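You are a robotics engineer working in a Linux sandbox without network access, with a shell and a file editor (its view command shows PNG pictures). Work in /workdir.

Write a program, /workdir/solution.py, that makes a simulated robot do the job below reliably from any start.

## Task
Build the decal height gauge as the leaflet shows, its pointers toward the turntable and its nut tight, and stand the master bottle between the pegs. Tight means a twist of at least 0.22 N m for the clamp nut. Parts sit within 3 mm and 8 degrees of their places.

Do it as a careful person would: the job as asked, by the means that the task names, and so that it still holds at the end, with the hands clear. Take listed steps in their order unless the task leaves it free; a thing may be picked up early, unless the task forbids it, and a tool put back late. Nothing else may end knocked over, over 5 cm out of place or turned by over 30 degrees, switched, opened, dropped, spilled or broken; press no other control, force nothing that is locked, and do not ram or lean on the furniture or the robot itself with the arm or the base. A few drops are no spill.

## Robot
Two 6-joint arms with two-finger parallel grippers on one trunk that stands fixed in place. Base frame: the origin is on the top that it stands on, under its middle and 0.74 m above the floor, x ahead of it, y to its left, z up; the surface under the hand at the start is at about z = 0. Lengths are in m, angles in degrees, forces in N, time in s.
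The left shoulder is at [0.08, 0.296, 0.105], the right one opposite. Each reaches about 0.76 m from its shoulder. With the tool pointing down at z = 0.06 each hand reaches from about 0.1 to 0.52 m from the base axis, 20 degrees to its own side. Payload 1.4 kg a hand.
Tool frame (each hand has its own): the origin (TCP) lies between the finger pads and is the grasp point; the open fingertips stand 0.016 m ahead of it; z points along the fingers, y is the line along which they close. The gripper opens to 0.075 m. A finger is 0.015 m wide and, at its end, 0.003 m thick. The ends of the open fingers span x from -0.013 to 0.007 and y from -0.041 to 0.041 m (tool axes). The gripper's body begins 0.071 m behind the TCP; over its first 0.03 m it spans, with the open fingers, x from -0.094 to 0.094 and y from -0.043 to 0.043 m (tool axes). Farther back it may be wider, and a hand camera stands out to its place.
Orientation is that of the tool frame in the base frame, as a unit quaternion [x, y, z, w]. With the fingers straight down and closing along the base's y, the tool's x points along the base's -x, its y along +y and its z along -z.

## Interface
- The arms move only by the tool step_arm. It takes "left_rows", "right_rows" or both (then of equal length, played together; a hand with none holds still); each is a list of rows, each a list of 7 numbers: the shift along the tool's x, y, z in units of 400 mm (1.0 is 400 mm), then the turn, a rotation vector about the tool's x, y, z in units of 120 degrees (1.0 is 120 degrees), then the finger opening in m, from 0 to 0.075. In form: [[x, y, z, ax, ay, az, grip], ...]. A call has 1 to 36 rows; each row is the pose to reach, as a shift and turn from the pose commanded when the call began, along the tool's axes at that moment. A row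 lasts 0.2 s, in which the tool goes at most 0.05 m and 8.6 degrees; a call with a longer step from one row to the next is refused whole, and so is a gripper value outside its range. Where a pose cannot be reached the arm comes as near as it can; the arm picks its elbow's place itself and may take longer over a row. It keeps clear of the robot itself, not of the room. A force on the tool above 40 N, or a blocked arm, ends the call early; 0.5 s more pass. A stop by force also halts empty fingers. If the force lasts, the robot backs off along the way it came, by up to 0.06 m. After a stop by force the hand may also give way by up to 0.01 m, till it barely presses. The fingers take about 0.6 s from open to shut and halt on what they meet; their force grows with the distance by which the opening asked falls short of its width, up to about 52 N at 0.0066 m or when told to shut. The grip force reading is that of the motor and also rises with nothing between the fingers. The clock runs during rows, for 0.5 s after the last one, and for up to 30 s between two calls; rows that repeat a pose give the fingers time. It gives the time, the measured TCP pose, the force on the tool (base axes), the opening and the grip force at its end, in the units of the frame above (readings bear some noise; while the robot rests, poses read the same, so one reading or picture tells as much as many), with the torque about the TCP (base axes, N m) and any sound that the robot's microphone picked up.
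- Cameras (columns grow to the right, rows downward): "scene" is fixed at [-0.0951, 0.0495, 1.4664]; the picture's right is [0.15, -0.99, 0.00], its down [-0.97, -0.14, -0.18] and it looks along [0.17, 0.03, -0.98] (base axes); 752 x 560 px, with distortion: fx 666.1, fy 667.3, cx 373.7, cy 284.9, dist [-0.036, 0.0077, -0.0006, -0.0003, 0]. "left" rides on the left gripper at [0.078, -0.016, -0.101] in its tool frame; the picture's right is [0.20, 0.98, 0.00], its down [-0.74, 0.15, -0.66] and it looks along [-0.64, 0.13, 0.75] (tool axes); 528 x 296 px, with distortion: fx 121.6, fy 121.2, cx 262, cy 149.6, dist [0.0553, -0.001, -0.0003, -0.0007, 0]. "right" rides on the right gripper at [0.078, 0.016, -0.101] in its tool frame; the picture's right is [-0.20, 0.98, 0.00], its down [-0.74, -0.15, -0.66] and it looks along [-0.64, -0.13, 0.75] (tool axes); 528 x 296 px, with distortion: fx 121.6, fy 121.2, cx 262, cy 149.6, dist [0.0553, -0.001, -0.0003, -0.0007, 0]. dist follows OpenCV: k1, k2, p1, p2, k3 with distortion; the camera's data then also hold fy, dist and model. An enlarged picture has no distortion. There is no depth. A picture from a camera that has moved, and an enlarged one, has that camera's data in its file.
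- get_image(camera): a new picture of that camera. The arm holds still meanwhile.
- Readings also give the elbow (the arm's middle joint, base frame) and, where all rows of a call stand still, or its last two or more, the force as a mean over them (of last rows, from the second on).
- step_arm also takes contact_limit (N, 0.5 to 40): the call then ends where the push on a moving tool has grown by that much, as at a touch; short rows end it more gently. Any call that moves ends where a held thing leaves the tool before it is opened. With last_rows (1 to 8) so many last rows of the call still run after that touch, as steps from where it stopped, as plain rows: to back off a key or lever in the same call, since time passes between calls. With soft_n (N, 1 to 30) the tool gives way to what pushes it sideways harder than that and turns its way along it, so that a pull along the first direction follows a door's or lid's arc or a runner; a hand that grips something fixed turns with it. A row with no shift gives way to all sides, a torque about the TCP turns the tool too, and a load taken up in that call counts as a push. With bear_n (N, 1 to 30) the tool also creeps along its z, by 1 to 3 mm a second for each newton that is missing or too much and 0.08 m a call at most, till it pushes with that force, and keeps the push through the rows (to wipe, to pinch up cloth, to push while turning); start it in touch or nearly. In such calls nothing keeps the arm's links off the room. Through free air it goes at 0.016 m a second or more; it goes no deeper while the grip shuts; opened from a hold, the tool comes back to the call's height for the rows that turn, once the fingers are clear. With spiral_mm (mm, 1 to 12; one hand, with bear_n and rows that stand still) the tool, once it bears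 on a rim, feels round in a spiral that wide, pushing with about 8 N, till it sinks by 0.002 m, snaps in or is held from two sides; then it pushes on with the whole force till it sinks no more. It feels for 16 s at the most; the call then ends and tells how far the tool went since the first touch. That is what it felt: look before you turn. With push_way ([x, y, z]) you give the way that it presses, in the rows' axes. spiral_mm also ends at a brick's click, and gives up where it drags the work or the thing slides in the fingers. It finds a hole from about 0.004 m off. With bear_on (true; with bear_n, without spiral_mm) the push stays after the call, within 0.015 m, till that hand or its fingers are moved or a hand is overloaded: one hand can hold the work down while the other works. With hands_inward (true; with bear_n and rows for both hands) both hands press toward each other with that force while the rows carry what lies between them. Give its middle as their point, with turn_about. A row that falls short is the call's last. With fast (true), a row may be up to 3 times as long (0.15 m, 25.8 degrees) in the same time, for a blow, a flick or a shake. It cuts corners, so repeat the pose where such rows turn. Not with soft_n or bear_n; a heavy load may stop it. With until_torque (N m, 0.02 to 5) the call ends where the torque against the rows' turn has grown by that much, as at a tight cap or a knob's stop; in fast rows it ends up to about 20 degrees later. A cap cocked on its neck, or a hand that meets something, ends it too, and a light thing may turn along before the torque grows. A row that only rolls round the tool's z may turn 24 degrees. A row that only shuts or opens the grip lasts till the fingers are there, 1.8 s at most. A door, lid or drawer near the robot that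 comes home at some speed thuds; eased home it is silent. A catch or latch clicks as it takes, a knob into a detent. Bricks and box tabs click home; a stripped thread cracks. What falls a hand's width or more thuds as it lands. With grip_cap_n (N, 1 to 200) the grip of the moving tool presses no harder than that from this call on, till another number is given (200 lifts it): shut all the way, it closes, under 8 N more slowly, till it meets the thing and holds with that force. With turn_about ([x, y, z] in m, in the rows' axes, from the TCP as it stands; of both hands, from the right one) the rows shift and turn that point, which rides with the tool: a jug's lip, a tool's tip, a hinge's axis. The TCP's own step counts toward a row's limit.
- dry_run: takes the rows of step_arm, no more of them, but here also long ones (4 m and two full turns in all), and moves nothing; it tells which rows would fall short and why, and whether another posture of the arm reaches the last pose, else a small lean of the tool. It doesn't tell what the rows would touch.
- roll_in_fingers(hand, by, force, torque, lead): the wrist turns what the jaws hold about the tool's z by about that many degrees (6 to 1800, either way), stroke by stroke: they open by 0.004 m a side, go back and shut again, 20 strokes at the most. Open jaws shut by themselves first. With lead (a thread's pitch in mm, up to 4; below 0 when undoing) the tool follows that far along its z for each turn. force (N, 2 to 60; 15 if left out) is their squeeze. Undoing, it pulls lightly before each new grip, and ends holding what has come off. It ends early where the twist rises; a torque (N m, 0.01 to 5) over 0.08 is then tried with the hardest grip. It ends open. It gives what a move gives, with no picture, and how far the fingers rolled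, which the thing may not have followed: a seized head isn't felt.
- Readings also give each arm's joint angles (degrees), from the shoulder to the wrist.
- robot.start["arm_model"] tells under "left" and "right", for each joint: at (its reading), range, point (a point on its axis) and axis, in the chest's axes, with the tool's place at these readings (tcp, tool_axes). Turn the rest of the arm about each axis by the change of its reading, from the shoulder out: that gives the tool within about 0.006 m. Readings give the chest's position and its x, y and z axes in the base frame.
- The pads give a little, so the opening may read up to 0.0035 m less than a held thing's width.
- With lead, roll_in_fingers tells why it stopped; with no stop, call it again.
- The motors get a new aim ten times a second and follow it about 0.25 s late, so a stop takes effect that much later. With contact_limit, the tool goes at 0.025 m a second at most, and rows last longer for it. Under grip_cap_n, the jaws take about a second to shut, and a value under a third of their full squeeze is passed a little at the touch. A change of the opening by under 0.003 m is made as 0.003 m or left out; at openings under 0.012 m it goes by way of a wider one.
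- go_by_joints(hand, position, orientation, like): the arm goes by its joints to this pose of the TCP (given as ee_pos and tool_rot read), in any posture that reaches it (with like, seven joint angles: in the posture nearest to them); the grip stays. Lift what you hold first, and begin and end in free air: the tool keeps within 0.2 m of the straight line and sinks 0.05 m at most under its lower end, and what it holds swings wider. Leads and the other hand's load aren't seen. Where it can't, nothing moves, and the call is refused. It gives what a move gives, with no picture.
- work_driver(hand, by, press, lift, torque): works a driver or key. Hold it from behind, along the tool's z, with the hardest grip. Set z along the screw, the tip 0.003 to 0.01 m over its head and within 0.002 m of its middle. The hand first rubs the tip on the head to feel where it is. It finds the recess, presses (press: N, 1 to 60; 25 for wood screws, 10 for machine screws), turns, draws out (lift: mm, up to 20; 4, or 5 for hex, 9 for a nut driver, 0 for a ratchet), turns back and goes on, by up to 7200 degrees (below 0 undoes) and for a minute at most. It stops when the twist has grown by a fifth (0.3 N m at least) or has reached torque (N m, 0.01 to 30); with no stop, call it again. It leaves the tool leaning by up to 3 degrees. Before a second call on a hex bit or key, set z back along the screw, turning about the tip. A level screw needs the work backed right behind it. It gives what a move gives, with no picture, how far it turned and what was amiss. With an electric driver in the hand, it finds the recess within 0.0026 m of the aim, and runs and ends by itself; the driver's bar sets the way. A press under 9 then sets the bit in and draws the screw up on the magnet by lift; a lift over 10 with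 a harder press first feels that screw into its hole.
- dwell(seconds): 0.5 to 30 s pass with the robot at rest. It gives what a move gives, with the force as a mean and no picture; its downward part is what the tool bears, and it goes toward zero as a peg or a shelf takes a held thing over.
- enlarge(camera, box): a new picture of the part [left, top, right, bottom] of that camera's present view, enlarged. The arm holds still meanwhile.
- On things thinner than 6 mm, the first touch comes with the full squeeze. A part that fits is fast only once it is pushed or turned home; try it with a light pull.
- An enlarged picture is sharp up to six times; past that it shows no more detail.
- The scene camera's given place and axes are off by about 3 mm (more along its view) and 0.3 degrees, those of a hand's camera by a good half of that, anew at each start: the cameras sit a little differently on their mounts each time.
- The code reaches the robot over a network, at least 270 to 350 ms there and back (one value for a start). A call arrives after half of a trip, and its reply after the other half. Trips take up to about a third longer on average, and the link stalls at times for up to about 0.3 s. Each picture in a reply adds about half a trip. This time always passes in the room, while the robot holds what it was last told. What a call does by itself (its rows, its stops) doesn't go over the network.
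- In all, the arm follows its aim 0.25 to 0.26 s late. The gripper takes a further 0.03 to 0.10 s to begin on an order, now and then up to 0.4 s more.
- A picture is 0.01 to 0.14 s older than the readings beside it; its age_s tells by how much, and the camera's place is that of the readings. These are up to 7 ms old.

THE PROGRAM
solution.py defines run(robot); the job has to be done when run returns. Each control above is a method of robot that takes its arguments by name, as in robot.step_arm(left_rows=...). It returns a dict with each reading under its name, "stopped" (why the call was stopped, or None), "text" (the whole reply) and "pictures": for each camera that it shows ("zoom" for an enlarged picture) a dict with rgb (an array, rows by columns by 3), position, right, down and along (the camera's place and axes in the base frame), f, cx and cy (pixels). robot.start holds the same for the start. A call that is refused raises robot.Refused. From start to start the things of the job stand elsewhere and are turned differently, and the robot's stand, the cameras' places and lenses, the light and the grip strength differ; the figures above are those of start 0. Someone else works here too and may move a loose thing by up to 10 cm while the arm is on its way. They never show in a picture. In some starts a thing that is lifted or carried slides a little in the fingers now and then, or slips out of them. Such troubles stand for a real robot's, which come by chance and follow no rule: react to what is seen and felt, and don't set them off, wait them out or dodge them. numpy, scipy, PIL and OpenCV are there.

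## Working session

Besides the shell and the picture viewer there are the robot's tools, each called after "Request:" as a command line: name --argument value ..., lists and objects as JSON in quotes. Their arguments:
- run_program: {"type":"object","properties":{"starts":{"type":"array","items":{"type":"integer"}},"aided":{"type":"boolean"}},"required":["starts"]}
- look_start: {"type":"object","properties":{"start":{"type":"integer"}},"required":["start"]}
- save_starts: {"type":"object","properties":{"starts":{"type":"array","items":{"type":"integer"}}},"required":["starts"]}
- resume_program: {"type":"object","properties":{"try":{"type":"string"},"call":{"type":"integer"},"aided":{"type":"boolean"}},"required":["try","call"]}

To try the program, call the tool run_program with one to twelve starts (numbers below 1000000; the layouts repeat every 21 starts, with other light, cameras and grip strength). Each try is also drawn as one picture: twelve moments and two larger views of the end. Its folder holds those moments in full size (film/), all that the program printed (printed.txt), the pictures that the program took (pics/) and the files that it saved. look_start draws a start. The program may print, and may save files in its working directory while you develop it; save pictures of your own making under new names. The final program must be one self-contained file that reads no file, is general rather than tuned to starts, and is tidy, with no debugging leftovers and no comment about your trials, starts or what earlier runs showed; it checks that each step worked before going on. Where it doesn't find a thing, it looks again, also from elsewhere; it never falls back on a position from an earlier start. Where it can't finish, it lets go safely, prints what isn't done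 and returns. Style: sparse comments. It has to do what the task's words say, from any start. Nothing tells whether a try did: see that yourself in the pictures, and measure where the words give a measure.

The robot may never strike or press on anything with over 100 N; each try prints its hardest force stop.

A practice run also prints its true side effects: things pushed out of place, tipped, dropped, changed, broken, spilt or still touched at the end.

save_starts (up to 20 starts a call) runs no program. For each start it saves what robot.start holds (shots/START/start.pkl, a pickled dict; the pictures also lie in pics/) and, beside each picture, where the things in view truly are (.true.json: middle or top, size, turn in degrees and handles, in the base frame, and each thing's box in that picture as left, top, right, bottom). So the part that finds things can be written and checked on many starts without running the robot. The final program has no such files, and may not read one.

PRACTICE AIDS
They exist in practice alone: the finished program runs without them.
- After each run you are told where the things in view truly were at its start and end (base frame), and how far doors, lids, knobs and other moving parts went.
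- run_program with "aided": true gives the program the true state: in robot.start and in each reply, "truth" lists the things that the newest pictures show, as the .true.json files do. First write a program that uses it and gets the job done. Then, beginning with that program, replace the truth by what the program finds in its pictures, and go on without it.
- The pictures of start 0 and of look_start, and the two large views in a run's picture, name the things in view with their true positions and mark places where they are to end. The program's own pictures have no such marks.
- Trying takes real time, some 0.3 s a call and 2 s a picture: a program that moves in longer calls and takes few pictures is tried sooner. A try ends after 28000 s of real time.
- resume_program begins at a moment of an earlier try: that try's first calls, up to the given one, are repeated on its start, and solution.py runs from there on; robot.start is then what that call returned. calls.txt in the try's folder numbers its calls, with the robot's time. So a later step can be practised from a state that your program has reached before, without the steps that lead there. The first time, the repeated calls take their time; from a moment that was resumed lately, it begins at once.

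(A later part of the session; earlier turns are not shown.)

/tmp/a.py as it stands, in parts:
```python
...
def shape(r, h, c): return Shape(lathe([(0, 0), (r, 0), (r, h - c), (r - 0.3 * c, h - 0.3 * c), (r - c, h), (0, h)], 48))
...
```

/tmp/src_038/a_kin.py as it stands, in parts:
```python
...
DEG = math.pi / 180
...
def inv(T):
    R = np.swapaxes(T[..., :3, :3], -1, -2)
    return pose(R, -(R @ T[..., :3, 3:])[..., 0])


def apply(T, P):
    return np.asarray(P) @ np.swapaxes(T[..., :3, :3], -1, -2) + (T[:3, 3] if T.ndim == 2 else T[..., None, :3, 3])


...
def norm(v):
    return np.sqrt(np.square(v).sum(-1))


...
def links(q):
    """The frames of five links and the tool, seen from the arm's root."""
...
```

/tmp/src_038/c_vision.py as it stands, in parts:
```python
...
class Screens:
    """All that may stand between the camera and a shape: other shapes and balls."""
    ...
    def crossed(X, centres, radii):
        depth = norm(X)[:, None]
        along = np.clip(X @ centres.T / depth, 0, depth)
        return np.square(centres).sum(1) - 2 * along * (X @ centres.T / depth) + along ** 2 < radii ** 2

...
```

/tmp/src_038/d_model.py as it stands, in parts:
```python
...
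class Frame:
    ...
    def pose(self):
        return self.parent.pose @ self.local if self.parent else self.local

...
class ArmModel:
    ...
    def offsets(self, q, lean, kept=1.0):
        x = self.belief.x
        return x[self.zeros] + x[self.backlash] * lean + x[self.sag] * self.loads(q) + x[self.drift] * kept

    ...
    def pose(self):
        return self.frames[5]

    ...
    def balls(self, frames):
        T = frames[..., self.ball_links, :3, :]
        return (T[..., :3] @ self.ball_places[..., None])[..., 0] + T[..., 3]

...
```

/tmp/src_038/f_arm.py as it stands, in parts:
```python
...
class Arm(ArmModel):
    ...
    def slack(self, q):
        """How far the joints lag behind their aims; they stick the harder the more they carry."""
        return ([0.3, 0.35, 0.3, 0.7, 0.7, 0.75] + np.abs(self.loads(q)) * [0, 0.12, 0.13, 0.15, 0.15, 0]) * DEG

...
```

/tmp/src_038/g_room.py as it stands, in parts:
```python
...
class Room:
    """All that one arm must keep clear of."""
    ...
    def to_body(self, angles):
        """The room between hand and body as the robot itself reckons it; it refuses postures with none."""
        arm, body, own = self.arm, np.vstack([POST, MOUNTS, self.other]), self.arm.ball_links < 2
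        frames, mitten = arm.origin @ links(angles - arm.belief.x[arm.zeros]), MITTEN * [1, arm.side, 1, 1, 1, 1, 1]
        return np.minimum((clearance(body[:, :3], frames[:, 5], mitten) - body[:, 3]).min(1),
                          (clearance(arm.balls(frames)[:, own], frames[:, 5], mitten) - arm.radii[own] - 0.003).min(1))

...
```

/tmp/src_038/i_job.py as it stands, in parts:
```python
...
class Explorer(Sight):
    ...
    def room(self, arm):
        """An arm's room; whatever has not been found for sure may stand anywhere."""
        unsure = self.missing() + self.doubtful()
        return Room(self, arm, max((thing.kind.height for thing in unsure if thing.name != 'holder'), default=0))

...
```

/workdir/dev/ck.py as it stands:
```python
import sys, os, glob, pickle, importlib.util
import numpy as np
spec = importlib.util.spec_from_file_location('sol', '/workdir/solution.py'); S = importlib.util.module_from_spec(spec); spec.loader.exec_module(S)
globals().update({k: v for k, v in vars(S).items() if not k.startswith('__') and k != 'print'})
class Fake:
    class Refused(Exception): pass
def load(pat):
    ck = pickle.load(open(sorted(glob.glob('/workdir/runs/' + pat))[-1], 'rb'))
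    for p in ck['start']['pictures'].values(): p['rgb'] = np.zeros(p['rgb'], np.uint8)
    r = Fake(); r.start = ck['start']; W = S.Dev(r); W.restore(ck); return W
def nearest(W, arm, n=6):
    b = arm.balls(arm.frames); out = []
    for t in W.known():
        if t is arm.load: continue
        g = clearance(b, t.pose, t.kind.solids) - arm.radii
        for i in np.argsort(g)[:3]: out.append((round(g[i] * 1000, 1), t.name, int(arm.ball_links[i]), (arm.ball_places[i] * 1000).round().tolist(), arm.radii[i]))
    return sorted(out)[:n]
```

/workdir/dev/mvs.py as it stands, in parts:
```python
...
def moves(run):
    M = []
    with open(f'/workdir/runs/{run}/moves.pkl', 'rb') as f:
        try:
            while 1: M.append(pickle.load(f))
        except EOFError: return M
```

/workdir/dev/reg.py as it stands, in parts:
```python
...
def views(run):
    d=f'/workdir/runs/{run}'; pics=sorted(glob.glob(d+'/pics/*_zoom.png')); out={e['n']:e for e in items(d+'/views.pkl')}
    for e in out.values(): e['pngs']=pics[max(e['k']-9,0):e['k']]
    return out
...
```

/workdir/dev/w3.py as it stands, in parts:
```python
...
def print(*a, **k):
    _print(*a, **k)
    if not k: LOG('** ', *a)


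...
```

```bash
cd /workdir/dev; export OMP_NUM_THREADS=1 PYTHONPATH=.:$PYTHONPATH; cat mvs.py; cat > t1.py <<'E'
from ck import *
from mvs import moves
np.set_printoptions(precision=2, suppress=True, linewidth=200)
for run, a, b in (('038_start1028', 259, 290), ('038_start2004', 529, 566)):
    W = load(run + '/ck_*end*'); print(W.arms[0].low / DEG, W.arms[0].high / DEG)
    for m in moves(run):
        if a <= m['n'] <= b:
            arm = W.arms[m['hand'] == 'right']
            print(m['n'], len(m['aims']), 'q', m['q'] / DEG, 'q-aim', (m['q'] - m['aims'][-1]) / DEG, 'slack', arm.slack(m['q'])[:4] / DEG)
E
python t1.py
```

```text
import pickle
def moves(run):
    M = []
    with open(f'/workdir/runs/{run}/moves.pkl', 'rb') as f:
        try:
            while 1: M.append(pickle.load(f))
        except EOFError: return M
[-171.5  -86.   -86.   -86.   -80.  -116. ] [146.5 116.   83.   86.3  80.  116. ]
260 16 q [ 15.39  55.16 -36.99  15.88   0.36  -0.71] q-aim [-0.11  0.51 -1.36  0.63 -0.23 -0.09] slack [0.3  1.69 0.99 0.86]
261 19 q [ 15.41  56.02 -32.24  10.88   0.54  -0.51] q-aim [-0.09  0.41  0.15 -0.16 -0.02  0.1 ] slack [0.3  1.69 0.99 0.86]
263 13 q [ 15.42  56.32 -32.01  10.41   0.42  -0.52] q-aim [-0.12  0.58 -0.09  0.08 -0.12  0.11] slack [0.3  1.69 0.98 0.86]
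264 16 q [ 15.44  56.36 -32.    10.58   0.59  -0.67] q-aim [-0.1   0.61 -0.09  0.25  0.05 -0.04] slack [0.3  1.69 0.98 0.86]
265 16 q [ 15.46  56.42 -31.6   10.2    0.58  -0.66] q-aim [-0.1   0.76  0.28 -0.08  0.07 -0.04] slack [0.3  1.69 0.98 0.86]
266 16 q [ 15.5   55.67 -31.89  10.43   0.38  -0.58] q-aim [-0.07  0.11  0.07  0.1  -0.1   0.02] slack [0.3  1.69 0.99 0.86]
267 6 q [ 15.44  55.56 -36.31  15.19   0.5   -0.58] q-aim [-0.11  1.05 -0.56 -0.11 -0.03  0.04] slack [0.3  1.69 0.99 0.86]
271 10 q [ 12.7   56.33 -40.52  19.73  14.06 -11.12] q-aim [ 0.27  0.01 -1.12  1.31 -0.99  0.44] slack [0.3  1.7  0.99 0.85]
274 16 q [ 12.46  56.63 -39.22  18.41  14.76 -11.71] q-aim [ 0.18  0.28  0.17  0.01 -0.24 -0.12] slack [0.3  1.7  0.99 0.85]
275 19 q [ 12.35  57.5  -35.69  13.99  15.01 -11.63] q-aim [ 0.13  0.32  0.19 -0.1  -0.05 -0.08] slack [0.3  1.7  0.98 0.85]
277 13 q [ 12.34  57.5  -34.37  12.91  15.09 -11.58] q-aim [ 0.14  0.13  0.98 -0.47  0.04 -0.04] slack [0.3  1.7  0.98 0.85]
278 16 q [ 12.32  57.66 -35.8   13.52  14.9  -11.62] q-aim [ 0.12  0.29 -0.45  0.13 -0.15 -0.08] slack [0.3  1.71 0.99 0.85]
279 16 q [ 12.3   57.86 -34.76  13.22  15.1  -11.59] q-aim [ 0.12  0.47  0.42 -0.13  0.03 -0.07] slack [0.3  1.7  0.98 0.85]
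280 16 q [ 12.18  57.31 -35.24  13.21  14.92 -11.54] q-aim [ 0.01 -0.04  0.08 -0.19 -0.11 -0.02] slack [0.3  1.7  0.99 0.85]
281 6 q [ 12.28  57.17 -38.61  17.6   14.91 -11.58] q-aim [ 0.09  0.68  0.79 -0.94 -0.15 -0.04] slack [0.3  1.7  0.99 0.85]
285 13 q [ 18.21  57.18 -39.24  19.11 -13.39   9.89] q-aim [-0.19  0.43  0.78 -0.04  0.57 -0.49] slack [0.3  1.7  0.99 0.85]
288 16 q [ 18.41  57.   -39.52  18.81 -13.76  10.12] q-aim [-0.11  0.25  0.5  -0.3   0.13 -0.15] slack [0.3  1.7  0.99 0.85]
289 19 q [ 18.5   57.7  -36.63  15.12 -13.98  10.32] q-aim [-0.08  0.18 -0.06  0.28 -0.01  0.02] slack [0.3  1.71 0.99 0.85]
[-171.5  -86.   -86.   -86.   -80.  -116. ] [146.5 116.   83.   86.3  80.  116. ]
529 27 q [-84.06 -38.06  58.13  53.06 -26.13  60.81] q-aim [-0.03 -0.59 -0.22  0.94  0.16 -0.3 ] slack [0.3  0.38 0.9  0.75]
532 18 q [-84.2  -37.22  61.03  47.21 -26.66  60.88] q-aim [-0.11 -0.6  -0.6  -0.47 -0.52 -0.17] slack [0.3  0.39 0.9  0.76]
534 13 q [-84.12 -37.13  61.68  45.86 -26.87  61.03] q-aim [ 0.06 -0.76 -0.74 -0.8  -0.59  0.1 ] slack [0.3  0.39 0.9  0.76]
535 16 q [-84.23 -36.96  61.57  45.87 -26.91  61.03] q-aim [-0.05 -0.59 -0.87 -0.79 -0.63  0.1 ] slack [0.3  0.39 0.9  0.76]
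536 16 q [-84.3  -37.14  61.6   45.92 -26.92  60.88] q-aim [-0.11 -0.77 -0.84 -0.75 -0.65 -0.04] slack [0.3  0.39 0.9  0.76]
537 16 q [-84.15 -37.03  61.57  45.91 -27.05  61.1 ] q-aim [ 0.04 -0.66 -0.87 -0.75 -0.78  0.18] slack [0.3  0.39 0.9  0.76]
538 6 q [-84.   -38.06  58.67  52.37 -27.02  61.18] q-aim [ 0.04 -0.58  0.43  0.31 -0.73  0.1 ] slack [0.3  0.38 0.9  0.75]
541 35 q [-116.27  -29.86   54.05   59.48   26.37  -87.62] q-aim [-0.2  -0.4  -0.15  0.92 -0.71 -0.07] slack [0.3  0.45 0.87 0.72]
544 16 q [-116.11  -30.     54.08   59.13   27.22  -87.68] q-aim [-0.16 -0.46  0.03  0.57  0.03 -0.18] slack [0.3  0.45 0.87 0.72]
545 18 q [-116.16  -28.64   57.11   53.62   27.05  -87.79] q-aim [-0.2  -0.42 -0.15 -0.5  -0.08 -0.3 ] slack [0.3  0.46 0.86 0.73]
547 13 q [-116.19  -28.18   57.69   52.5    27.06  -88.08] q-aim [-0.26 -0.42 -0.4  -0.69 -0.05 -0.66] slack [0.3  0.46 0.86 0.73]
548 16 q [-116.09  -28.14   57.71   52.35   26.95  -87.82] q-aim [-0.16 -0.38 -0.4  -0.85 -0.15 -0.4 ] slack [0.3  0.46 0.86 0.73]
549 16 q [-116.15  -28.     57.66   52.38   26.98  -87.91] q-aim [-0.24 -0.3  -0.59 -1.09 -0.14 -0.6 ] slack [0.3  0.46 0.86 0.73]
550 16 q [-116.09  -28.18   57.85   52.25   26.82  -87.81] q-aim [-0.23 -0.5  -0.55 -1.48 -0.3  -0.63] slack [0.3  0.46 0.86 0.73]
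551 6 q [-116.    -29.48   54.69   58.6    26.79  -87.67] q-aim [-0.25 -0.26  0.22 -0.55 -0.32 -0.62] slack [0.3  0.45 0.86 0.72]
554 10 q [-115.75  -23.56   51.09   65.06   26.27 -103.38] q-aim [-0.32 -0.13 -0.4   0.97 -0.28  0.11] slack [0.3  0.5  0.84 0.71]
557 16 q [-115.27  -22.93   51.12   64.38   26.46 -103.32] q-aim [-0.23 -0.23  0.04  0.68 -0.15 -0.2 ] slack [0.3  0.51 0.83 0.71]
558 18 q [-115.51  -21.97   53.31   61.08   26.61 -103.38] q-aim [-0.39 -0.61 -0.77  1.69  0.01 -0.17] slack [0.3  0.52 0.83 0.71]
560 13 q [-115.5   -21.12   54.79   58.68   26.62 -103.58] q-aim [-0.34 -0.21  0.04  0.46  0.06 -0.34] slack [0.3  0.52 0.82 0.71]
561 16 q [-115.39  -21.4    54.98   58.49   26.43 -103.29] q-aim [-0.24 -0.49  0.22  0.27 -0.13 -0.06] slack [0.3  0.52 0.82 0.71]
562 16 q [-115.46  -20.97   54.74   58.54   26.56 -103.39] q-aim [-0.34 -0.13  0.12  0.54 -0.01 -0.1 ] slack [0.3  0.52 0.82 0.71]
563 16 q [-115.31  -20.93   54.67   58.36   26.39 -103.51] q-aim [-0.24 -0.03  0.12  0.6  -0.14 -0.18] slack [0.3  0.52 0.82 0.71]
564 2 q [-115.21  -21.09   54.75   58.18   26.41 -103.5 ] q-aim [-0.13 -0.19  0.19  0.42 -0.12 -0.17] slack [0.3  0.52 0.82 0.7 ]
565 18 q [-115.44  -22.51   51.03   64.11   26.41 -103.41] q-aim [-0.45  0.01  0.11  0.47 -0.14 -0.19] slack [0.3  0.51 0.83 0.71]
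566 24 q [-31.15 -10.77  -6.32  76.08   0.29  -2.1 ] q-aim [-0.02  0.55 -0.61  1.09  0.4  -0.1 ] slack [0.3  0.71 0.86 0.8 ]
```

```bash
cd /workdir/dev; export OMP_NUM_THREADS=1 PYTHONPATH=.:$PYTHONPATH; cat why.py; sed -n 1,146p ../src/a_kin.py | grep -n -A32 "BALLS\|^POST" | head -70; cd ../runs/038_start2004/ov; python -c "
import cv2,numpy as np
ims=[cv2.resize(cv2.imread(f'{n:04d}.jpg'),(560,315)) for n in (530,533,542,546,555,559)]
cv2.imwrite('/tmp/a.png',np.vstack([np.hstack(ims[:3]),np.hstack(ims[3:])]))"
```

```text
from ck import *
import time, inspect, re
src = inspect.getsource(Room.gaps)
import textwrap
src = textwrap.dedent(src).replace('def gaps', 'def gapsv').replace('return np.min([', 'return np.stack([').replace('], 0)\n', '], 1)\n')
exec(src, vars(S)); Room.gapsv = S.gapsv
def report(W, thing, station, without=(), n=6):
    kind = thing.kind; rest = station.at(0); tools = grasps(kind, rest)
    for arm in W.arms:
        room = Room(W, arm, alone=True, without=without); rows = []
        for (hold, tilt), base in tools.items():
            for tool in copies(kind, rest, base) @ base:
                T = rest @ tool
                if abs(T[2, 1]) > 0.1 or T[2, 2] > 0.1: continue
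                q = arm.solve(shift(z=np.linspace(0, station.depth + 0.02, 3)) @ T); lw = arm.leeway(q).min()
                if lw < -10 * DEG: continue
                g = room.gapsv(q, hold.width + 0.01).min(0) * 1000
                rows.append((min(g.min(), lw / DEG - 2), tilt / DEG, (q[0] / DEG).round(), round(lw / DEG, 1), g.round(), room.to_body(q).min() * 1000))
        rows.sort(key=lambda r: -r[0]); print(arm.hand, len(rows))
        for r in rows[:n]: print('   ', f'{r[0]:.1f} tilt {r[1]:.0f}', *r[2:5], f'body {r[5]:.0f}')
if __name__ == '__main__':
    W = load('036_start1058/ck_*peg_1*'); print(W.seats['peg 1'].at(0)[:3, 3] * 1000, W.things['bottle'].pose[:3, 3] * 1000, [a.root.pose[:3, 3] * 1000 for a in W.arms])
    report(W, W.things['peg 1'], W.seats['peg 1'], (W.things['peg 1'],))
    print('no bottle'); report(W, W.things['peg 1'], W.seats['peg 1'], (W.things['peg 1'], W.things['bottle']))
    W = load('036_start1028/ck_*peg_4*'); t = W.things['peg 4']; print(t.pose, [(o.name, (o.middle * 1000).round()) for o in W.known() if norm((o.middle - t.middle)[:2]) < 0.2])
    report(W, t, W.source_of(t))
    print('no column'); report(W, t, W.source_of(t), (W.things['column'],))
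    c = W.things['column']; print(Planner(W, t, W.source_of(t), [c]).plan(W.seats['peg 4']).cost, Planner(W, c, W.source_of(c)).move_aside().cost)
    report(W, c, W.source_of(c))
```

View /tmp/a.png

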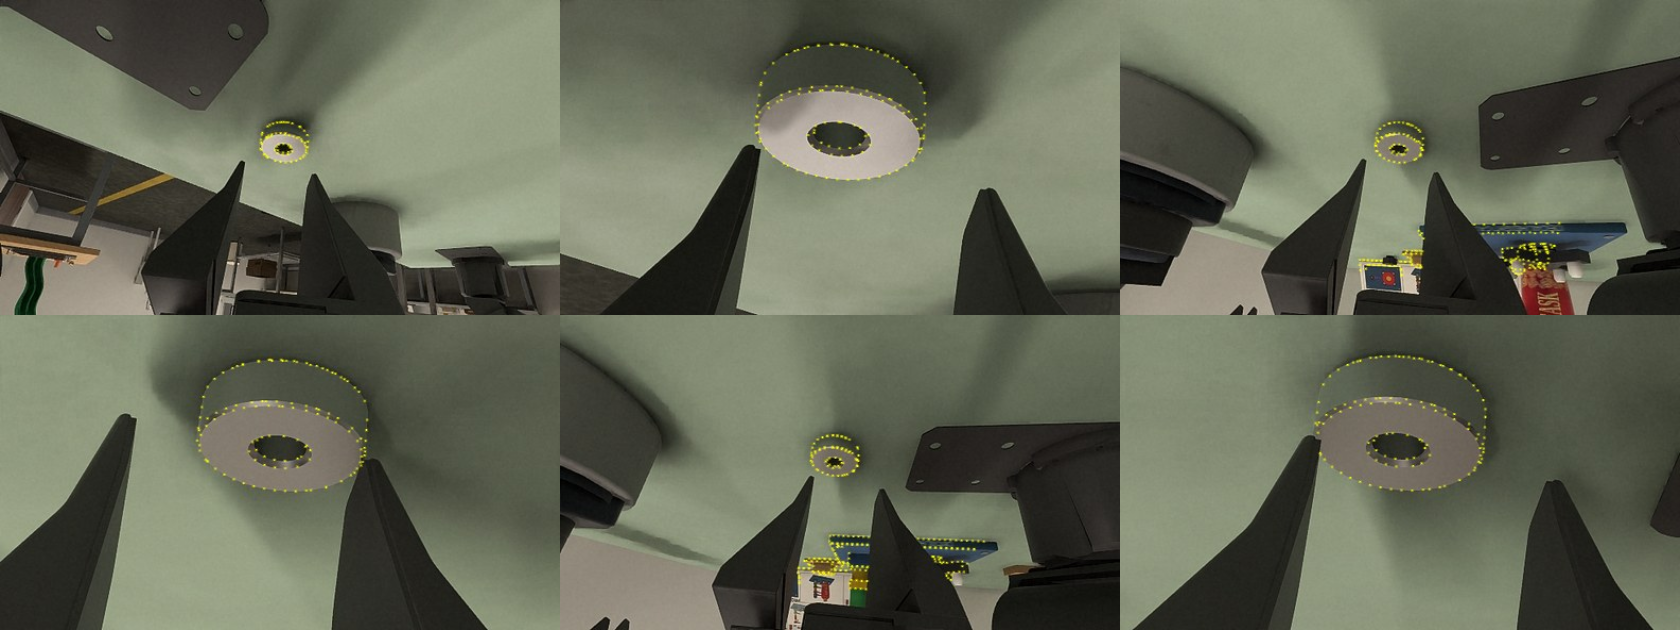

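```bash
cd /workdir; cat src/d_model.py
```

```text
from c_vision import *
# ---
# What is believed about the robot and the things. One Kalman filter holds small corrections to all of it.
# Each locate() gives a pose in the base frame and the matrix that turns the corrections into its motion.

class Belief:
    SIZE = 260

    def __init__(self):
        self.x, self.P, self.used = np.zeros(self.SIZE), np.zeros((self.SIZE, self.SIZE)), 0

    def add(self, sigma):
        part = slice(self.used, self.used + len(sigma))
        self.used = part.stop
        self.fade(part, sigma, 0)
        return part

    def fade(self, part, sigma, keep):
        self.x[part] *= keep
        self.P[part] *= keep
        self.P[:, part] *= keep
        self.P[part, part] += (1 - keep ** 2) * np.diag(np.square(sigma))

    def loosen(self, part, sigma):
        self.P[part, part] += np.diag(np.square(sigma))

    def update(self, A, C, found):
        """Takes in a fit of the motion A x, whose covariance before it, with noise, was C."""
        PA = self.P @ A.T
        gain = PA @ np.linalg.inv(np.eye(6) + found.information @ C)
        self.x += gain @ found.pull
        self.P -= gain @ found.information @ PA.T
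        self.P = (self.P + self.P.T) / 2


class Frame:
    """A pose within a parent frame, with a correction about a pivot along the parent's axes."""

    def __init__(self, belief, parent, T, sigma):
        self.belief, self.part = belief, belief.add(sigma)
        self.attach(parent, T, sigma)

    def attach(self, parent, T, sigma, pivot=None):
        self.parent, self.pivot = parent, pose(p=T[:3, 3] if pivot is None else pivot)
        self.rest = inv(self.pivot) @ T
        self.belief.fade(self.part, sigma, 0)

    @property
    def local(self):
        return self.pivot @ twist(self.belief.x[self.part]) @ self.rest

    @property
    def pose(self):
        return self.parent.pose @ self.local if self.parent else self.local

    def locate(self):
        T, S = self.parent.locate() if self.parent else (np.eye(4), np.zeros((6, Belief.SIZE)))
        S[:, self.part] = screw(T @ self.pivot @ pose(p=self.belief.x[self.part][:3]))
        return T @ self.local, S


class Thing(Frame):
    def __init__(self, belief, name, kind):
        super().__init__(belief, None, np.eye(4), np.zeros(6))
        self.name, self.kind = name, KINDS[kind]
        self.known = self.placed = False
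        self.misses, self.play, self.vague = 0, np.zeros(6), 4 * MM * (name == 'leaflet')
        self.refuted, self.witness = [], None  # Where it proved an illusion; the one place from which it was dimly seen.

    def loosen(self, sigma):
        self.belief.loosen(self.part, sigma)

    @property
    def middle(self):
        return apply(self.pose, self.kind.shape.middle)


class Camera(Frame):
    def __init__(self, belief, name, parent, picture, tool, sigma):
        U, _, V = np.linalg.svd(np.array([picture['right'], picture['down'], picture['along']], float).T)
        super().__init__(belief, parent, inv(tool) @ pose(U @ V, picture['position']), sigma)
        self.name, self.size = name, np.array(picture['rgb'].shape[1::-1])
        self.focal = np.array([picture['f'], picture.get('fy', picture['f'])])
        self.centre, self.lens = np.array([picture['cx'], picture['cy']]), picture.get('dist', (0, 0))
        self.bench = None

    def box(self, point, zoom):
        """The part of the picture, enlarged by zoom, that has the point as near its middle as may be."""
        X = apply(inv(self.pose), point)
        x = X[:2] / max(X[2], 0.3 * norm(X))
        uv = x * (1 + self.lens[0] * (x @ x) + self.lens[1] * (x @ x) ** 2) * self.focal + self.centre
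        half = self.size / zoom / 2
        uv = np.clip(uv, half, self.size - half)
        return [*(uv - half), *(uv + half)]


def row_of_balls(link, a, b, radius, count):
    return [(link, *p, radius) for p in np.linspace(a, b, count)]


def arm_balls(side):
    """Balls that fill the arm, but for its fingers: link, centre and radius."""
    lens = (87, -19 * side, -112)
    balls = [(0, 0, 0, -75, 46), (0, 20, 0, -12, 56)] + row_of_balls(1, (0, 0, 45), (0, 0, 225), 44, 6)
    balls += [(2, 0, 0, 0, 58), (2, 25, 0, 55, 56)] + row_of_balls(2, (70, 0, 60), (210, 0, 60), 42, 5)
    balls += [(3, 0, 0, 0, 46), (3, 38, 0, 40, 40), (3, 74, 0, 62, 45), (5, -85, 0, -95, 22), (5, *lens, 16.5)]
    balls += row_of_balls(4, (-12, 0, 0), (66, 0, 0), 33, 4) + row_of_balls(5, (-8, 0, -123), lens, 8, 9)[:-1]
    for y in (-34, -17, 0, 17, 34):
        balls += row_of_balls(5, (-86, y, -71), (-1, y, -71), 14, 6)
    return np.array(balls)


def finger_points():
    corners = FINGER_RINGS[:, [0, 1, 2, 3, 0]]
    points = []
    for z in (14.8, 11, 7, 2, -4, -11, -19, -28, -38, -49, -60):
        ring_ = np.array([[np.interp(z, FINGER[:, 0], corners[:, i, k]) for k in range(3)] for i in range(5)])
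        for a, b in zip(ring_, ring_[1:]):
            points += list(np.linspace(a, b, int(norm(b - a) / (6 + (16 - z) / 5)) + 1, endpoint=False))
    return (np.array(points) + [0.6, 0, 1]) * MM


FINGER_POINTS = finger_points()
POST = np.array(row_of_balls(0, (0, 0, 110), (-157, 0, 547), 27, 16) + [(0, -150, 0, 610, 45), (0, -120, 0, 680, 85),
                                                                        (0, 0, 0, 70, 50), (0, 0, 0, 20, 58)])[:, 1:] * MM


class ArmModel:
    """An arm as it truly stands: its readings, corrected for its mounting, joint offsets, play and sag."""
    ZEROS = np.array([0.6, 1.1, 1.1, 2.3, 1.7, 2.5]) * DEG
    DRIFT = np.array([0.1, 0.1, 0.12, 0.15, 0.15, 0.2]) * DEG

    def __init__(self, belief, hand, start):
        self.belief, self.hand, self.side = belief, hand, SIDE[hand]
        self.low = np.array([-159 - 12.5 * self.side, -86, -86, -86, -80, -116]) * DEG
        self.high = np.array([159 - 12.5 * self.side, 116, 83, 86.3, 80, 116]) * DEG
        self.origin = shift(0.06, 0.3 * self.side, 0.105)
        self.root = Frame(belief, None, self.origin, spread((8, 6, 4), (0.6, 1.0, 0.6)))
        self.zeros = belief.add(self.ZEROS)
        self.backlash = belief.add(np.array([0.15, 0.1, 0.1, 0.15, 0.2, 0.3]) * DEG)
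        self.sag = belief.add(np.array([0, 0.1, 0.15, 0.4, 0.5, 0]) * DEG)
        self.drift = belief.add(self.DRIFT)
        self.q, self.lean, self.payload, self.cached = self.joints_of(start), np.zeros(6), 0.0, None
        self.gap = start[hand + '_finger_gap']
        self.camera = Camera(belief, hand, self, start['pictures'][hand], self.read_pose(start),
                             spread((1.7, 1.7, 3), 0.17))
        self.fingers = Frame(belief, self, np.eye(4), spread((0.4, 0.15, 0.4), 0.2))
        balls = arm_balls(self.side)
        self.ball_links, self.ball_places, self.radii = balls[:, 0].astype(int), balls[:, 1:4] * MM, balls[:, 4] * MM

    def read_pose(self, reply):
        return pose(from_quaternion(reply[self.hand + '_tool_rot']), reply[self.hand + '_ee_pos'])

    def joints_of(self, reply):
        """The joint angles that best agree with all that a reply tells of the arm."""
        r, s = reply[self.hand + '_joint angles'], self.side
        q = np.array([-s * r[0], r[1], r[3] - 90, r[4], s * (r[5] - 90), -s * r[6]]) * DEG
        frames, T = self.origin @ links(q), self.read_pose(reply)
        J, elbow = jacobian(frames, frames[5, :3, 3]), jacobian(frames, frames[2, :3, 3])[:3] * [1, 1, 0, 0, 0, 0]
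        miss = np.concatenate([T[:3, 3] - frames[5, :3, 3], rotvec(T[:3, :3] @ frames[5, :3, :3].T),
                               reply[self.hand + '_elbow'] - frames[2, :3, 3], np.zeros(6)])
        weight = 1 / np.repeat([1e-4, 1e-3, 1.5e-4, 8e-4], [3, 3, 3, 6])
        return q + np.linalg.lstsq(np.vstack([J, elbow, np.eye(6)]) * weight[:, None], miss * weight, rcond=None)[0]

    def kept(self, q):
        return 0.97 * math.exp(-norm(q - self.q) / (25 * DEG))

    def take_reading(self, reply):
        q = self.joints_of(reply)
        if norm(q - self.q) > 0.1 * DEG:
            self.belief.fade(self.drift, self.DRIFT, self.kept(q))
        self.q, self.gap = q, reply[self.hand + '_finger_gap']

    def loads(self, q):
        """The moments of the arm's weight about its joints."""
        frames = links(q)
        centres = frames[2, :3, 3], frames[3, :3, 3], apply(frames[5], (-0.04, 0, -0.11)), frames[5, :3, 3]
        return sum(-weight * jacobian(frames, centre)[2] * (np.arange(6) <= last) for centre, weight, last
                   in zip(centres, (10, 7, 10, self.payload), (1, 2, 5, 5)))

    def offsets(self, q, lean, kept=1.0):
        x = self.belief.x
        return x[self.zeros] + x[self.backlash] * lean + x[self.sag] * self.loads(q) + x[self.drift] * kept

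    @property
    def frames(self):
        key = self.q.tobytes(), self.lean.tobytes(), self.belief.x.tobytes()
        if self.cached is None or self.cached[0] != key:
            self.cached = key, self.root.pose @ links(self.q + self.offsets(self.q, self.lean)), self.loads(self.q)
        return self.cached[1]

    @property
    def pose(self):
        return self.frames[5]

    def locate(self):
        S, J = self.root.locate()[1], jacobian(self.frames, np.zeros(3))
        S[:, self.zeros] = S[:, self.drift] = J
        S[:, self.backlash], S[:, self.sag] = J * self.lean, J * self.cached[2]
        return self.pose, S

    def balls(self, frames):
        T = frames[..., self.ball_links, :3, :]
        return (T[..., :3] @ self.ball_places[..., None])[..., 0] + T[..., 3]

    def finger_poses(self):
        return [(FINGERS[side], self.fingers.pose @ shift(y=side * self.gap / 2)) for side in (1, -1)]
```

```bash
cd /workdir/dev; export OMP_NUM_THREADS=1 PYTHONPATH=.:$PYTHONPATH; cat > t2.py <<'E'
from why import *
from mvs import moves
np.set_printoptions(precision=1, suppress=True, linewidth=200)
run = '038_start2004'; W = load(run + '/ck_*_nut*'); arm = W.arms[0]; room = Room(W, arm)
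print(load(run + '/ck_*_washer*').things['washer'].middle * 1000, arm.root.pose[:3, 3] * 1000, W.belief.x[arm.zeros] / DEG)
for m in moves(run):
    if 529 <= m['n'] <= 566 and m['hand'] == 'left':
        q = m['q'] + arm.offsets(m['q'], 0); F = arm.root.pose @ links(q); b = arm.balls(F); L = arm.ball_links
        D = norm(b[:, None] - b) - arm.radii - arm.radii[:, None]; D[L[:, None] < L + 3] = 9; i, j = np.unravel_index(D.argmin(), D.shape)
        print(m['n'], room.gapsv(q[None], 0.04)[0] * 1000, room.to_body(q[None]) * 1000, 'pair', L[i], arm.ball_places[i] * 1000, L[j], arm.ball_places[j] * 1000, round(D[i, j] * 1000, 1), 'F', m['F'], m['M'])
E
python t2.py; ls ../runs/038_start2004/film | head -20
```

```text
[ 46.5 153.7   4.3] [ 73.1 302.7 101.8] [-0.2  0.5  0.   3.6  0.3  1.2]
529 [ 60.   60.   24.5  34.6  64.1  70.2 330.3  73.2  17.3  69.6 567.5  55.8] [16.3] pair 5 [ -1. -34. -71.] 0 [ 20.   0. -12.] 12.3 F [0.6, -0.6, 0.0] [0.01, 0.0, 0.0]
532 [ 60.   60.   11.6  23.3  54.5  64.3 327.6  67.3  22.9  71.8 580.2  59.1] [21.3] pair 5 [ -1. -34. -71.] 0 [ 20.   0. -12.] 17.9 F [1.5, -1.4, 2.5] [0.19, 0.01, -0.05]
534 [ 60.   60.    9.   21.4  52.8  62.9 327.4  65.9  24.5  72.3 583.   59.6] [22.8] pair 5 [ -1. -34. -71.] 0 [ 20.   0. -12.] 19.5 F [-1.1, 0.6, 4.6] [0.24, 0.02, -0.01]
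535 [ 60.   60.    9.3  21.8  52.5  62.5 326.8  65.5  24.9  72.3 582.6  60.1] [23.2] pair 5 [ -1. -34. -71.] 0 [ 20.   0. -12.] 19.9 F [1.2, -1.3, 2.4] [0.12, 0.07, -0.02]
536 [ 60.   60.    9.5  21.8  52.8  62.8 327.2  65.8  24.7  72.3 582.7  59.7] [23.] pair 5 [ -1. -34. -71.] 0 [ 20.   0. -12.] 19.7 F [1.3, -2.2, 3.8] [0.18, 0.04, -0.04]
537 [ 60.   60.    9.5  21.9  52.7  62.7 327.   65.7  24.9  72.3 582.6  59.9] [23.1] pair 5 [ -1. -34. -71.] 0 [ 20.   0. -12.] 19.9 F [0.1, -0.4, 3.1] [0.09, 0.03, -0.02]
538 [ 60.   60.   22.8  32.5  63.3  69.8 330.5  72.8  17.5  69.7 569.9  55.7] [16.4] pair 5 [ -1. -34. -71.] 0 [ 20.   0. -12.] 12.5 F [-0.2, -0.5, -1.5] [-0.02, 0.03, -0.03]
541 [ 60.   60.   24.1  34.5  66.7  41.3 338.3  81.4  25.2  66.7 549.7  72.2] [18.7] pair 5 [ -1.  34. -71.] 0 [ 20.   0. -12.] 20.2 F [-0.3, -0.2, 0.5] [0.04, 0.01, 0.0]
544 [ 60.   60.   24.7  34.8  66.2  41.1 337.9  81.2  26.3  66.7 549.9  72.3] [19.5] pair 5 [ -1.  34. -71.] 0 [ 20.   0. -12.] 21.3 F [-0.3, 1.1, 0.1] [0.03, 0.03, -0.04]
545 [ 60.   60.    8.4  20.5  59.4  38.  336.3  75.6  29.6  69.1 563.1  74.7] [25.2] pair 5 [ -1.  34. -71.] 0 [ 20.   0. -12.] 24.6 F [-0.7, 0.3, 0.3] [0.04, -0.02, 0.03]
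547 [ 60.   60.    5.   17.8  58.2  37.4 336.   74.8  30.8  69.6 565.6  75.4] [25.4] pair 5 [ -1.  34. -71.] 0 [ 20.   0. -12.] 25.8 F [-1.6, -1.1, 0.7] [0.18, -0.05, 0.08]
548 [ 60.   60.    4.8  17.8  57.8  37.1 335.6  74.5  31.   69.7 565.7  75.7] [25.4] pair 5 [ -1.  34. -71.] 0 [ 20.   0. -12.] 26.0 F [-1.3, -1.2, 0.6] [0.07, -0.06, 0.06]
549 [ 60.   60.    4.7  17.7  57.7  36.9 335.5  74.3  31.1  69.7 565.5  76. ] [25.5] pair 5 [ -1.  34. -71.] 0 [ 20.   0. -12.] 26.1 F [-1.6, -1.6, 1.2] [0.1, -0.03, 0.05]
550 [ 60.   60.    4.1  17.1  58.1  37.4 335.9  74.8  30.6  69.7 566.3  75.3] [24.8] pair 5 [ -1.  34. -71.] 0 [ 20.   0. -12.] 25.6 F [-0.8, -1.9, 1.2] [0.11, -0.03, 0.04]
551 [ 60.   60.   20.8  31.3  66.3  40.2 337.4  81.2  24.9  67.  552.6  72.6] [18.2] pair 5 [ -1.  34. -71.] 0 [ 20.   0. -12.] 19.9 F [0.6, -0.5, -0.5] [-0.06, 0.03, 0.08]
554 [ 60.   60.   22.8  35.2  72.4  29.6 328.5  88.4  31.1  64.1 536.8  83.6] [17.1] pair 5 [-18.  34. -71.] 0 [ 20.   0. -12.] 27.3 F [-1.1, -0.3, 0.6] [0.03, 0.01, 0.0]
557 [ 60.   60.   21.2  34.2  70.2  27.1 325.9  86.3  32.8  64.4 537.   85.5] [18.2] pair 5 [-18.  34. -71.] 0 [ 20.   0. -12.] 28.8 F [-0.2, 0.1, -0.9] [0.0, 0.04, 0.0]
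558 [ 60.   60.    9.6  23.3  68.6  27.6 326.8  85.7  31.7  65.9 546.5  85.8] [21.2] pair 5 [-18.  34. -71.] 0 [ 20.   0. -12.] 27.5 F [1.2, 0.6, 3.6] [-0.02, 0.05, -0.01]
560 [ 56.5  60.    1.4  16.2  68.1  27.  327.1  85.7  31.9  67.  553.   86.1] [23.9] pair 5 [-18.  34. -71.] 0 [ 20.   0. -12.] 27.7 F [0.0, 0.3, -0.7] [-0.01, 0.03, 0.03]
561 [ 56.8  60.    1.2  15.8  68.5  27.4 327.4  86.2  31.6  67.1 553.8  85.4] [23.8] pair 5 [-18.  34. -71.] 0 [ 20.   0. -12.] 27.2 F [1.4, 0.3, -0.6] [0.02, 0.0, 0.0]
562 [ 56.4  60.    1.2  16.3  67.6  26.4 326.6  85.2  32.4  67.1 552.8  86.6] [24.3] pair 5 [-18.  34. -71.] 0 [ 20.   0. -12.] 28.1 F [1.1, 0.7, -1.1] [0.02, 0.0, -0.02]
563 [ 56.9  60.    1.2  16.8  66.8  25.7 325.8  84.5  33.1  67.2 552.5  87.1] [24.8] pair 5 [-18.  34. -71.] 0 [ 20.   0. -12.] 29.0 F [1.0, 0.2, 0.0] [-0.01, 0.0, 0.0]
564 [ 57.1  60.    1.4  16.9  66.7  25.8 325.7  84.3  33.4  67.3 552.8  86.9] [24.7] pair 5 [-18.  34. -71.] 0 [ 20.   0. -12.] 29.2 F [-1.5, -0.1, -0.6] [0.01, -0.01, 0.02]
565 [ 60.   60.   20.5  33.9  68.9  26.1 325.3  85.1  33.7  64.5 536.6  86.9] [19.7] pair 5 [-18.  34. -71.] 0 [ 20.   0. -12.] 29.9 F [0.8, -0.1, -1.7] [-0.03, -0.01, -0.08]
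566 [ 60.   60.   25.8 254.4 297.9 247.2 372.6 272.9  93.9  61.  286.3 150.2] [108.9] pair 5 [  -8.    0. -123.] 2 [210.   0.  60.] 73.5 F [1.8, -2.2, 1.7] [0.05, 0.01, 0.06]
00_0s.png
01_54s.png
02_115s.png
03_164s.png
04_260s.png
05_362s.png
06_571s.png
07_798s.png
08_998s.png
09_1170s.png
10_1447s.png
11_1636s.png
```

```bash
cd /workdir; grep -n -B14 -A22 'no free way' runs/038_start1013/log.txt | cut -c1-170 | grep -v "glide err\|    see"; grep -h "planned in" runs/038_*/log.txt | awk '{print $5}' | sort -n | tail -5;  grep -h "travel" runs/038_*/log.txt | awk '{print $NF}' | sort -n | tail -8; awk '$1>=251 && $1<=470' runs/038_start1049/log.txt | grep -v "glide err" | cut -c1-150 | head -90
```

```text
358- 378  857.8 == green pointer
361- 380  857.8   planned in 4.2s
362- 381  867.1   travel right [ -1.2 -18.8  -2.2  53.2   1.    0.8] 0.0s
363- 381  867.1  pick bottle left grip 0 tilt 28 slant 0 cost 2.0 short 0 relay
364- 382  870.2   travel left [-32.1 -11.   -0.   74.8   0.5  -7.1] 0.0s
370- 388  882.2   held gap 33.6 off [-0.5  0.   0.4] [-0.  -0.1 -0. ]
372: 389  887.4 **  no free way for the left arm
373- 390  911.1   travel left [-34.5  -6.7  -3.   74.1   1.7  -9.1] 0.0s
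379- 396  925.7   sink to -1.0: from [-0.9 -0.   4.3] [-0.   0.2  0.2] got [-0.4 -0.4  0.5] [-0.2 -0.2  0.1] True F [-1.6, 1.7, -6.5]
383- 401  930.4   planned in 2.5s
384- 401  930.4  pull green pointer left cost 14.0 [-57.2 -30.9   0. ]
385- 402  939.2   travel left [-17.   58.4 -35.9  22.1 -10.8  94.4] 0.1s
9.1s
10.6s
10.7s
13.3s
14.8s
2.8s
4.4s
5.0s
5.4s
5.9s
7.0s
8.0s
17.9s
 251  331.2   !! step_arm stopped in row 8 (left hand): the held thing left the tool; the commanded pose is now the measured one ['heard: thud']
 251  331.2 **  the left arm was stopped on its way
 253  332.8     see scene z4.1 plate 0.90/0.1  0.0s
 254  332.8     see scene z2.7 plate 0.76/0.3  0.0s
 255  332.8     see scene z2.7 plate 0.74/0.3  0.0s
 257  343.4   travel left [108.8  28.5  -6.2  51.  -26.  -69.2] 0.0s
 259  349.8   travel right [ 49.3  28.2 -31.8  68.1  -9.1 -50.7] 0.0s
 268  349.8     see scene z2.6 plate 0.70/0.5  0.1s
 277  349.8     see left z2.7   0.0s
 286  349.8     see right z2.7 plate 0.83/0.9  0.5s
 287  372.4   travel left [ 15.1   1.7  -5.4  80.8  12.2 -70.4] 0.0s
 288  377.9   travel right [50.   2.8  6.8 76.1 13.4 64.5] 0.0s
 297  377.9     see scene z2.6 plate 0.70/0.5  0.1s
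 306  377.9     see left z2.7   0.2s
 315  377.9     see right z2.7 plate 0.79/0.8  0.6s
 316  399.6   travel left [  1.8   1.5  24.3  21.8   9.  -37.5] 0.0s
 317  404.1   travel right [38.3  3.7  6.9 28.7 16.5 -4.3] 0.0s
 326  404.1     see scene z2.6 plate 0.70/0.5  0.1s
 335  404.1     see left z2.7   0.4s
 344  404.1     see right z2.7 plate 0.68/0.5; peg 4 0.34/0.8  0.4s
 346  435.2   travel left [-83.4  -4.2  13.3  48.8 -13.1  58.7] 0.1s
 347  439.9   travel right [ 44.5  27.6 -31.4  71.6 -29.3  81.4] 0.0s
 356  439.9     see scene z2.6 plate 0.69/0.5  0.1s
 365  439.9     see left z2.7   0.3s
 365  439.9     found bearing [  21.5 -316.3   22. ] up -0.0 score 0.54
 374  439.9     see right z2.7   0.4s
 374  439.9   planned in 0.8s
 374  439.9 **  no hand can take the bearing to its seat
 375  439.9     see scene z1.5 bearing DROPPED; plate 0.73/0.5  0.1s
 376  439.9     see scene z2.7 plate 0.70/0.3  0.0s
 377  439.9     see scene z2.7 plate 0.70/0.3  0.0s
 379  473.7   travel left [ 29.9  17.2 -26.7  40.8  10.3 -80. ] 0.2s
 380  477.8   travel right [ 46.6  20.  -39.4  76.9  19.8  30.5] 0.0s
 389  477.8     see scene z2.6 plate 0.69/0.5  0.1s
 398  477.8     see left z2.7   0.1s
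 407  477.8     see right z2.7 column sure; bottle sure; plate 0.81/1.0  0.5s
 408  499.6   travel left [  0.9 -14.3  28.   54.1   9.9 -55.3] 0.0s
 409  504.1   travel right [ 42.7  23.6 -23.2  68.9   3.5 -60.6] 0.0s
 418  504.1     see scene z2.6 plate 0.69/0.5  0.1s
 427  504.1     see left z2.7 plate 0.71/0.1  0.4s
 436  504.1     see right z2.7 plate 0.80/0.8  0.5s
 436  504.1     found bearing [695.3 203.4   0. ] up 1.0 score 0.54
 437  526.5   travel left [  0.6  15.2  -2.6  19.3  -7.3 -88.5] 0.0s
 438  529.4   travel right [ 36.5  28.7 -23.9  48.5  29.8 -51. ] 0.0s
 447  529.4     see scene z2.6 plate 0.69/0.5  0.1s
 456  529.4     see left z2.7 bearing sure; plate 0.71/0.1  0.4s
 456  529.4   planned in 0.1s
 457  544.7   travel right [ -1.5  -2.5 -42.   74.   -1.6   3.3] 0.0s
 457  544.7  pick bearing left grip 0 tilt 47 slant 0 cost 2.6 short 0 
 458  551.7   travel left [ -4.8  56.5 -41.4  29.5 -16.9  16. ] 0.1s
 459  551.7     see left z1.7 bearing 0.76/1.0 e=[ 5.7 -5.   0.1]t0 fing [0.77, 0.86] 0.1s
 460  551.7     see left z3.9 bearing 0.68/1.0 e=[ 5.7 -5.1  0.2]t0 fing [0.9, 0.94] 0.0s
 463  561.5     see left z4.8 bearing 0.71/1.0 e=[ 5.6 -5.1  0.2]t0 fing [0.9, 0.95] 0.0s
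 466  571.8   held gap 42.8 off [ 0.2 -0.  -0.1] [-0.   0.1  0. ]
 468  582.6   travel left [ -4.8  -1.1  35.2  24.9 -35.8  43.3] 0.1s
 469  582.6     see left z1.5 plate 0.78/0.8; bearing 0.80/1.0 e=[ 4.4 -3.1  1.5]t1; peg 4 0.36/0.6  0.4s
```

```bash
cd /workdir/dev; export OMP_NUM_THREADS=1 PYTHONPATH=.:$PYTHONPATH; sed -n '/^class Screens/,/^class [A-Z]/p' ../src/c_vision.py | head -50; cat > t3.py <<'E'
from ck import *
from mvs import moves
import cv2
run = '038_start1058'; W = load(run + '/ck_*peg_1*'); arm = W.arms[0]
V = []
with open(f'/workdir/runs/{run}/views.pkl', 'rb') as f:
    try:
        while 1: V.append(pickle.load(f))
    except EOFError: pass
ims = []
for n in (187, 189, 192):
    v = [v for v in V if v['n'] == n][0]; m = [m for m in moves(run) if m['n'] < n and m['hand'] == 'left'][-1]; arm.q = m['q']
    im = cv2.imread(f'/workdir/runs/{run}/ov/{n:04d}.jpg'); B = apply(inv(arm.camera.pose), arm.balls(arm.frames))[arm.ball_links < 5]; R = arm.radii[arm.ball_links < 5]
    uv = np.stack(np.meshgrid(np.arange(im.shape[1]), np.arange(im.shape[0])), -1).reshape(-1, 2); X = np.c_[(uv - v['centre']) / v['f'], np.ones(len(uv))] * 0.17
    for s, c in ((0, (0, 0, 255)), (0.012, (0, 255, 0)), (0.02, (255, 0, 0))):
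        h = Screens.crossed(X, B, R - s); print(n, s, np.unique(arm.ball_links[arm.ball_links < 5][h.any(0)]))
        h = h.any(1).reshape(im.shape[:2]).astype(np.uint8); im[cv2.dilate(h, np.ones((3, 3))) > h] = c
    ims.append(cv2.resize(im, (560, 315)))
cv2.imwrite('/tmp/a.png', np.hstack(ims))
E
python t3.py
```

```text
class Screens:
    """All that may stand between the camera and a shape: other shapes and balls."""

    def __init__(self, shapes, centres, radii):
        apart = norm(centres) > radii + 0.02  # A camera looks out of what it is mounted on.
        self.shapes, self.centres, self.radii = shapes, centres[apart], radii[apart]
        self.middles = np.array([apply(T, shape.middle) for shape, T in shapes]).reshape(-1, 3)
        self.sizes = np.array([shape.radius for shape, T in shapes])

    @staticmethod
    def crossed(X, centres, radii):
        depth = norm(X)[:, None]
        along = np.clip(X @ centres.T / depth, 0, depth)
        return np.square(centres).sum(1) - 2 * along * (X @ centres.T / depth) + along ** 2 < radii ** 2

    def hide(self, X):
        out = self.crossed(X, self.centres, self.radii).any(1)
        for k in np.flatnonzero(self.crossed(X, self.middles, self.sizes).any(0)):
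            out[~out] = hidden(X[~out], *self.shapes[k])
        return out


# Hue (degrees, or None for a grey), least and most saturation, least and most shade; all against the bench top.
COLOURS = {'blue': (133, 0.2, 0.6, -1, 0.3), 'wood': (305, 0.22, 0.45, -0.6, 0.2), 'red': (358, 0.35, 2, -1.4, 0.2),
           'bronze': (299, 0.26, 0.7, -1.2, -0.25), 'yellow': (283, 0.4, 2, -0.9, 0.4), 'orange': (322, 0.42, 2, -1.1, 0.3),
           'green': (216, 0.38, 2, -1.2, 0.1), 'purple': (63, 0.28, 2, -1.1, 0.3),
           'white': (None, 0, 0.085, -0.45, 1), 'steel': (None, 0, 0.075, -0.6, 0.6), 'black': (None, 0, 0.09, -2, -0.5),
           'mirror': (None, 0, 0.092, -0.6, 0.6)}


def within(value, low, high, soft):
    return np.clip(np.minimum(value - low, high - value) / soft + 1, 0, 1)


def likeness(logs, colour):
    """How much like the colour each pixel is, from the logarithms of its red, green and blue over the bench top's."""
    red, blue = (logs[..., k] - logs[..., 1] - 0.09 for k in (0, 2))
    hue, *limits = COLOURS[colour]
    like = within(np.hypot(red, blue), *limits[:2], 0.1 if hue else 0.03) * within(logs.mean(-1), *limits[2:], 0.15)
    if hue:
        like *= within(wrap(np.arctan2(blue, red) / DEG - hue, 360), -9, 9, 8)
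    return like.astype(np.float32)


class View:
187 0 [0]
187 0.012 [0]
187 0.02 [0]
189 0 [0 1]
189 0.012 [0]
189 0.02 [0]
192 0 [0 1]
192 0.012 [0 1]
192 0.02 [0 1]
```

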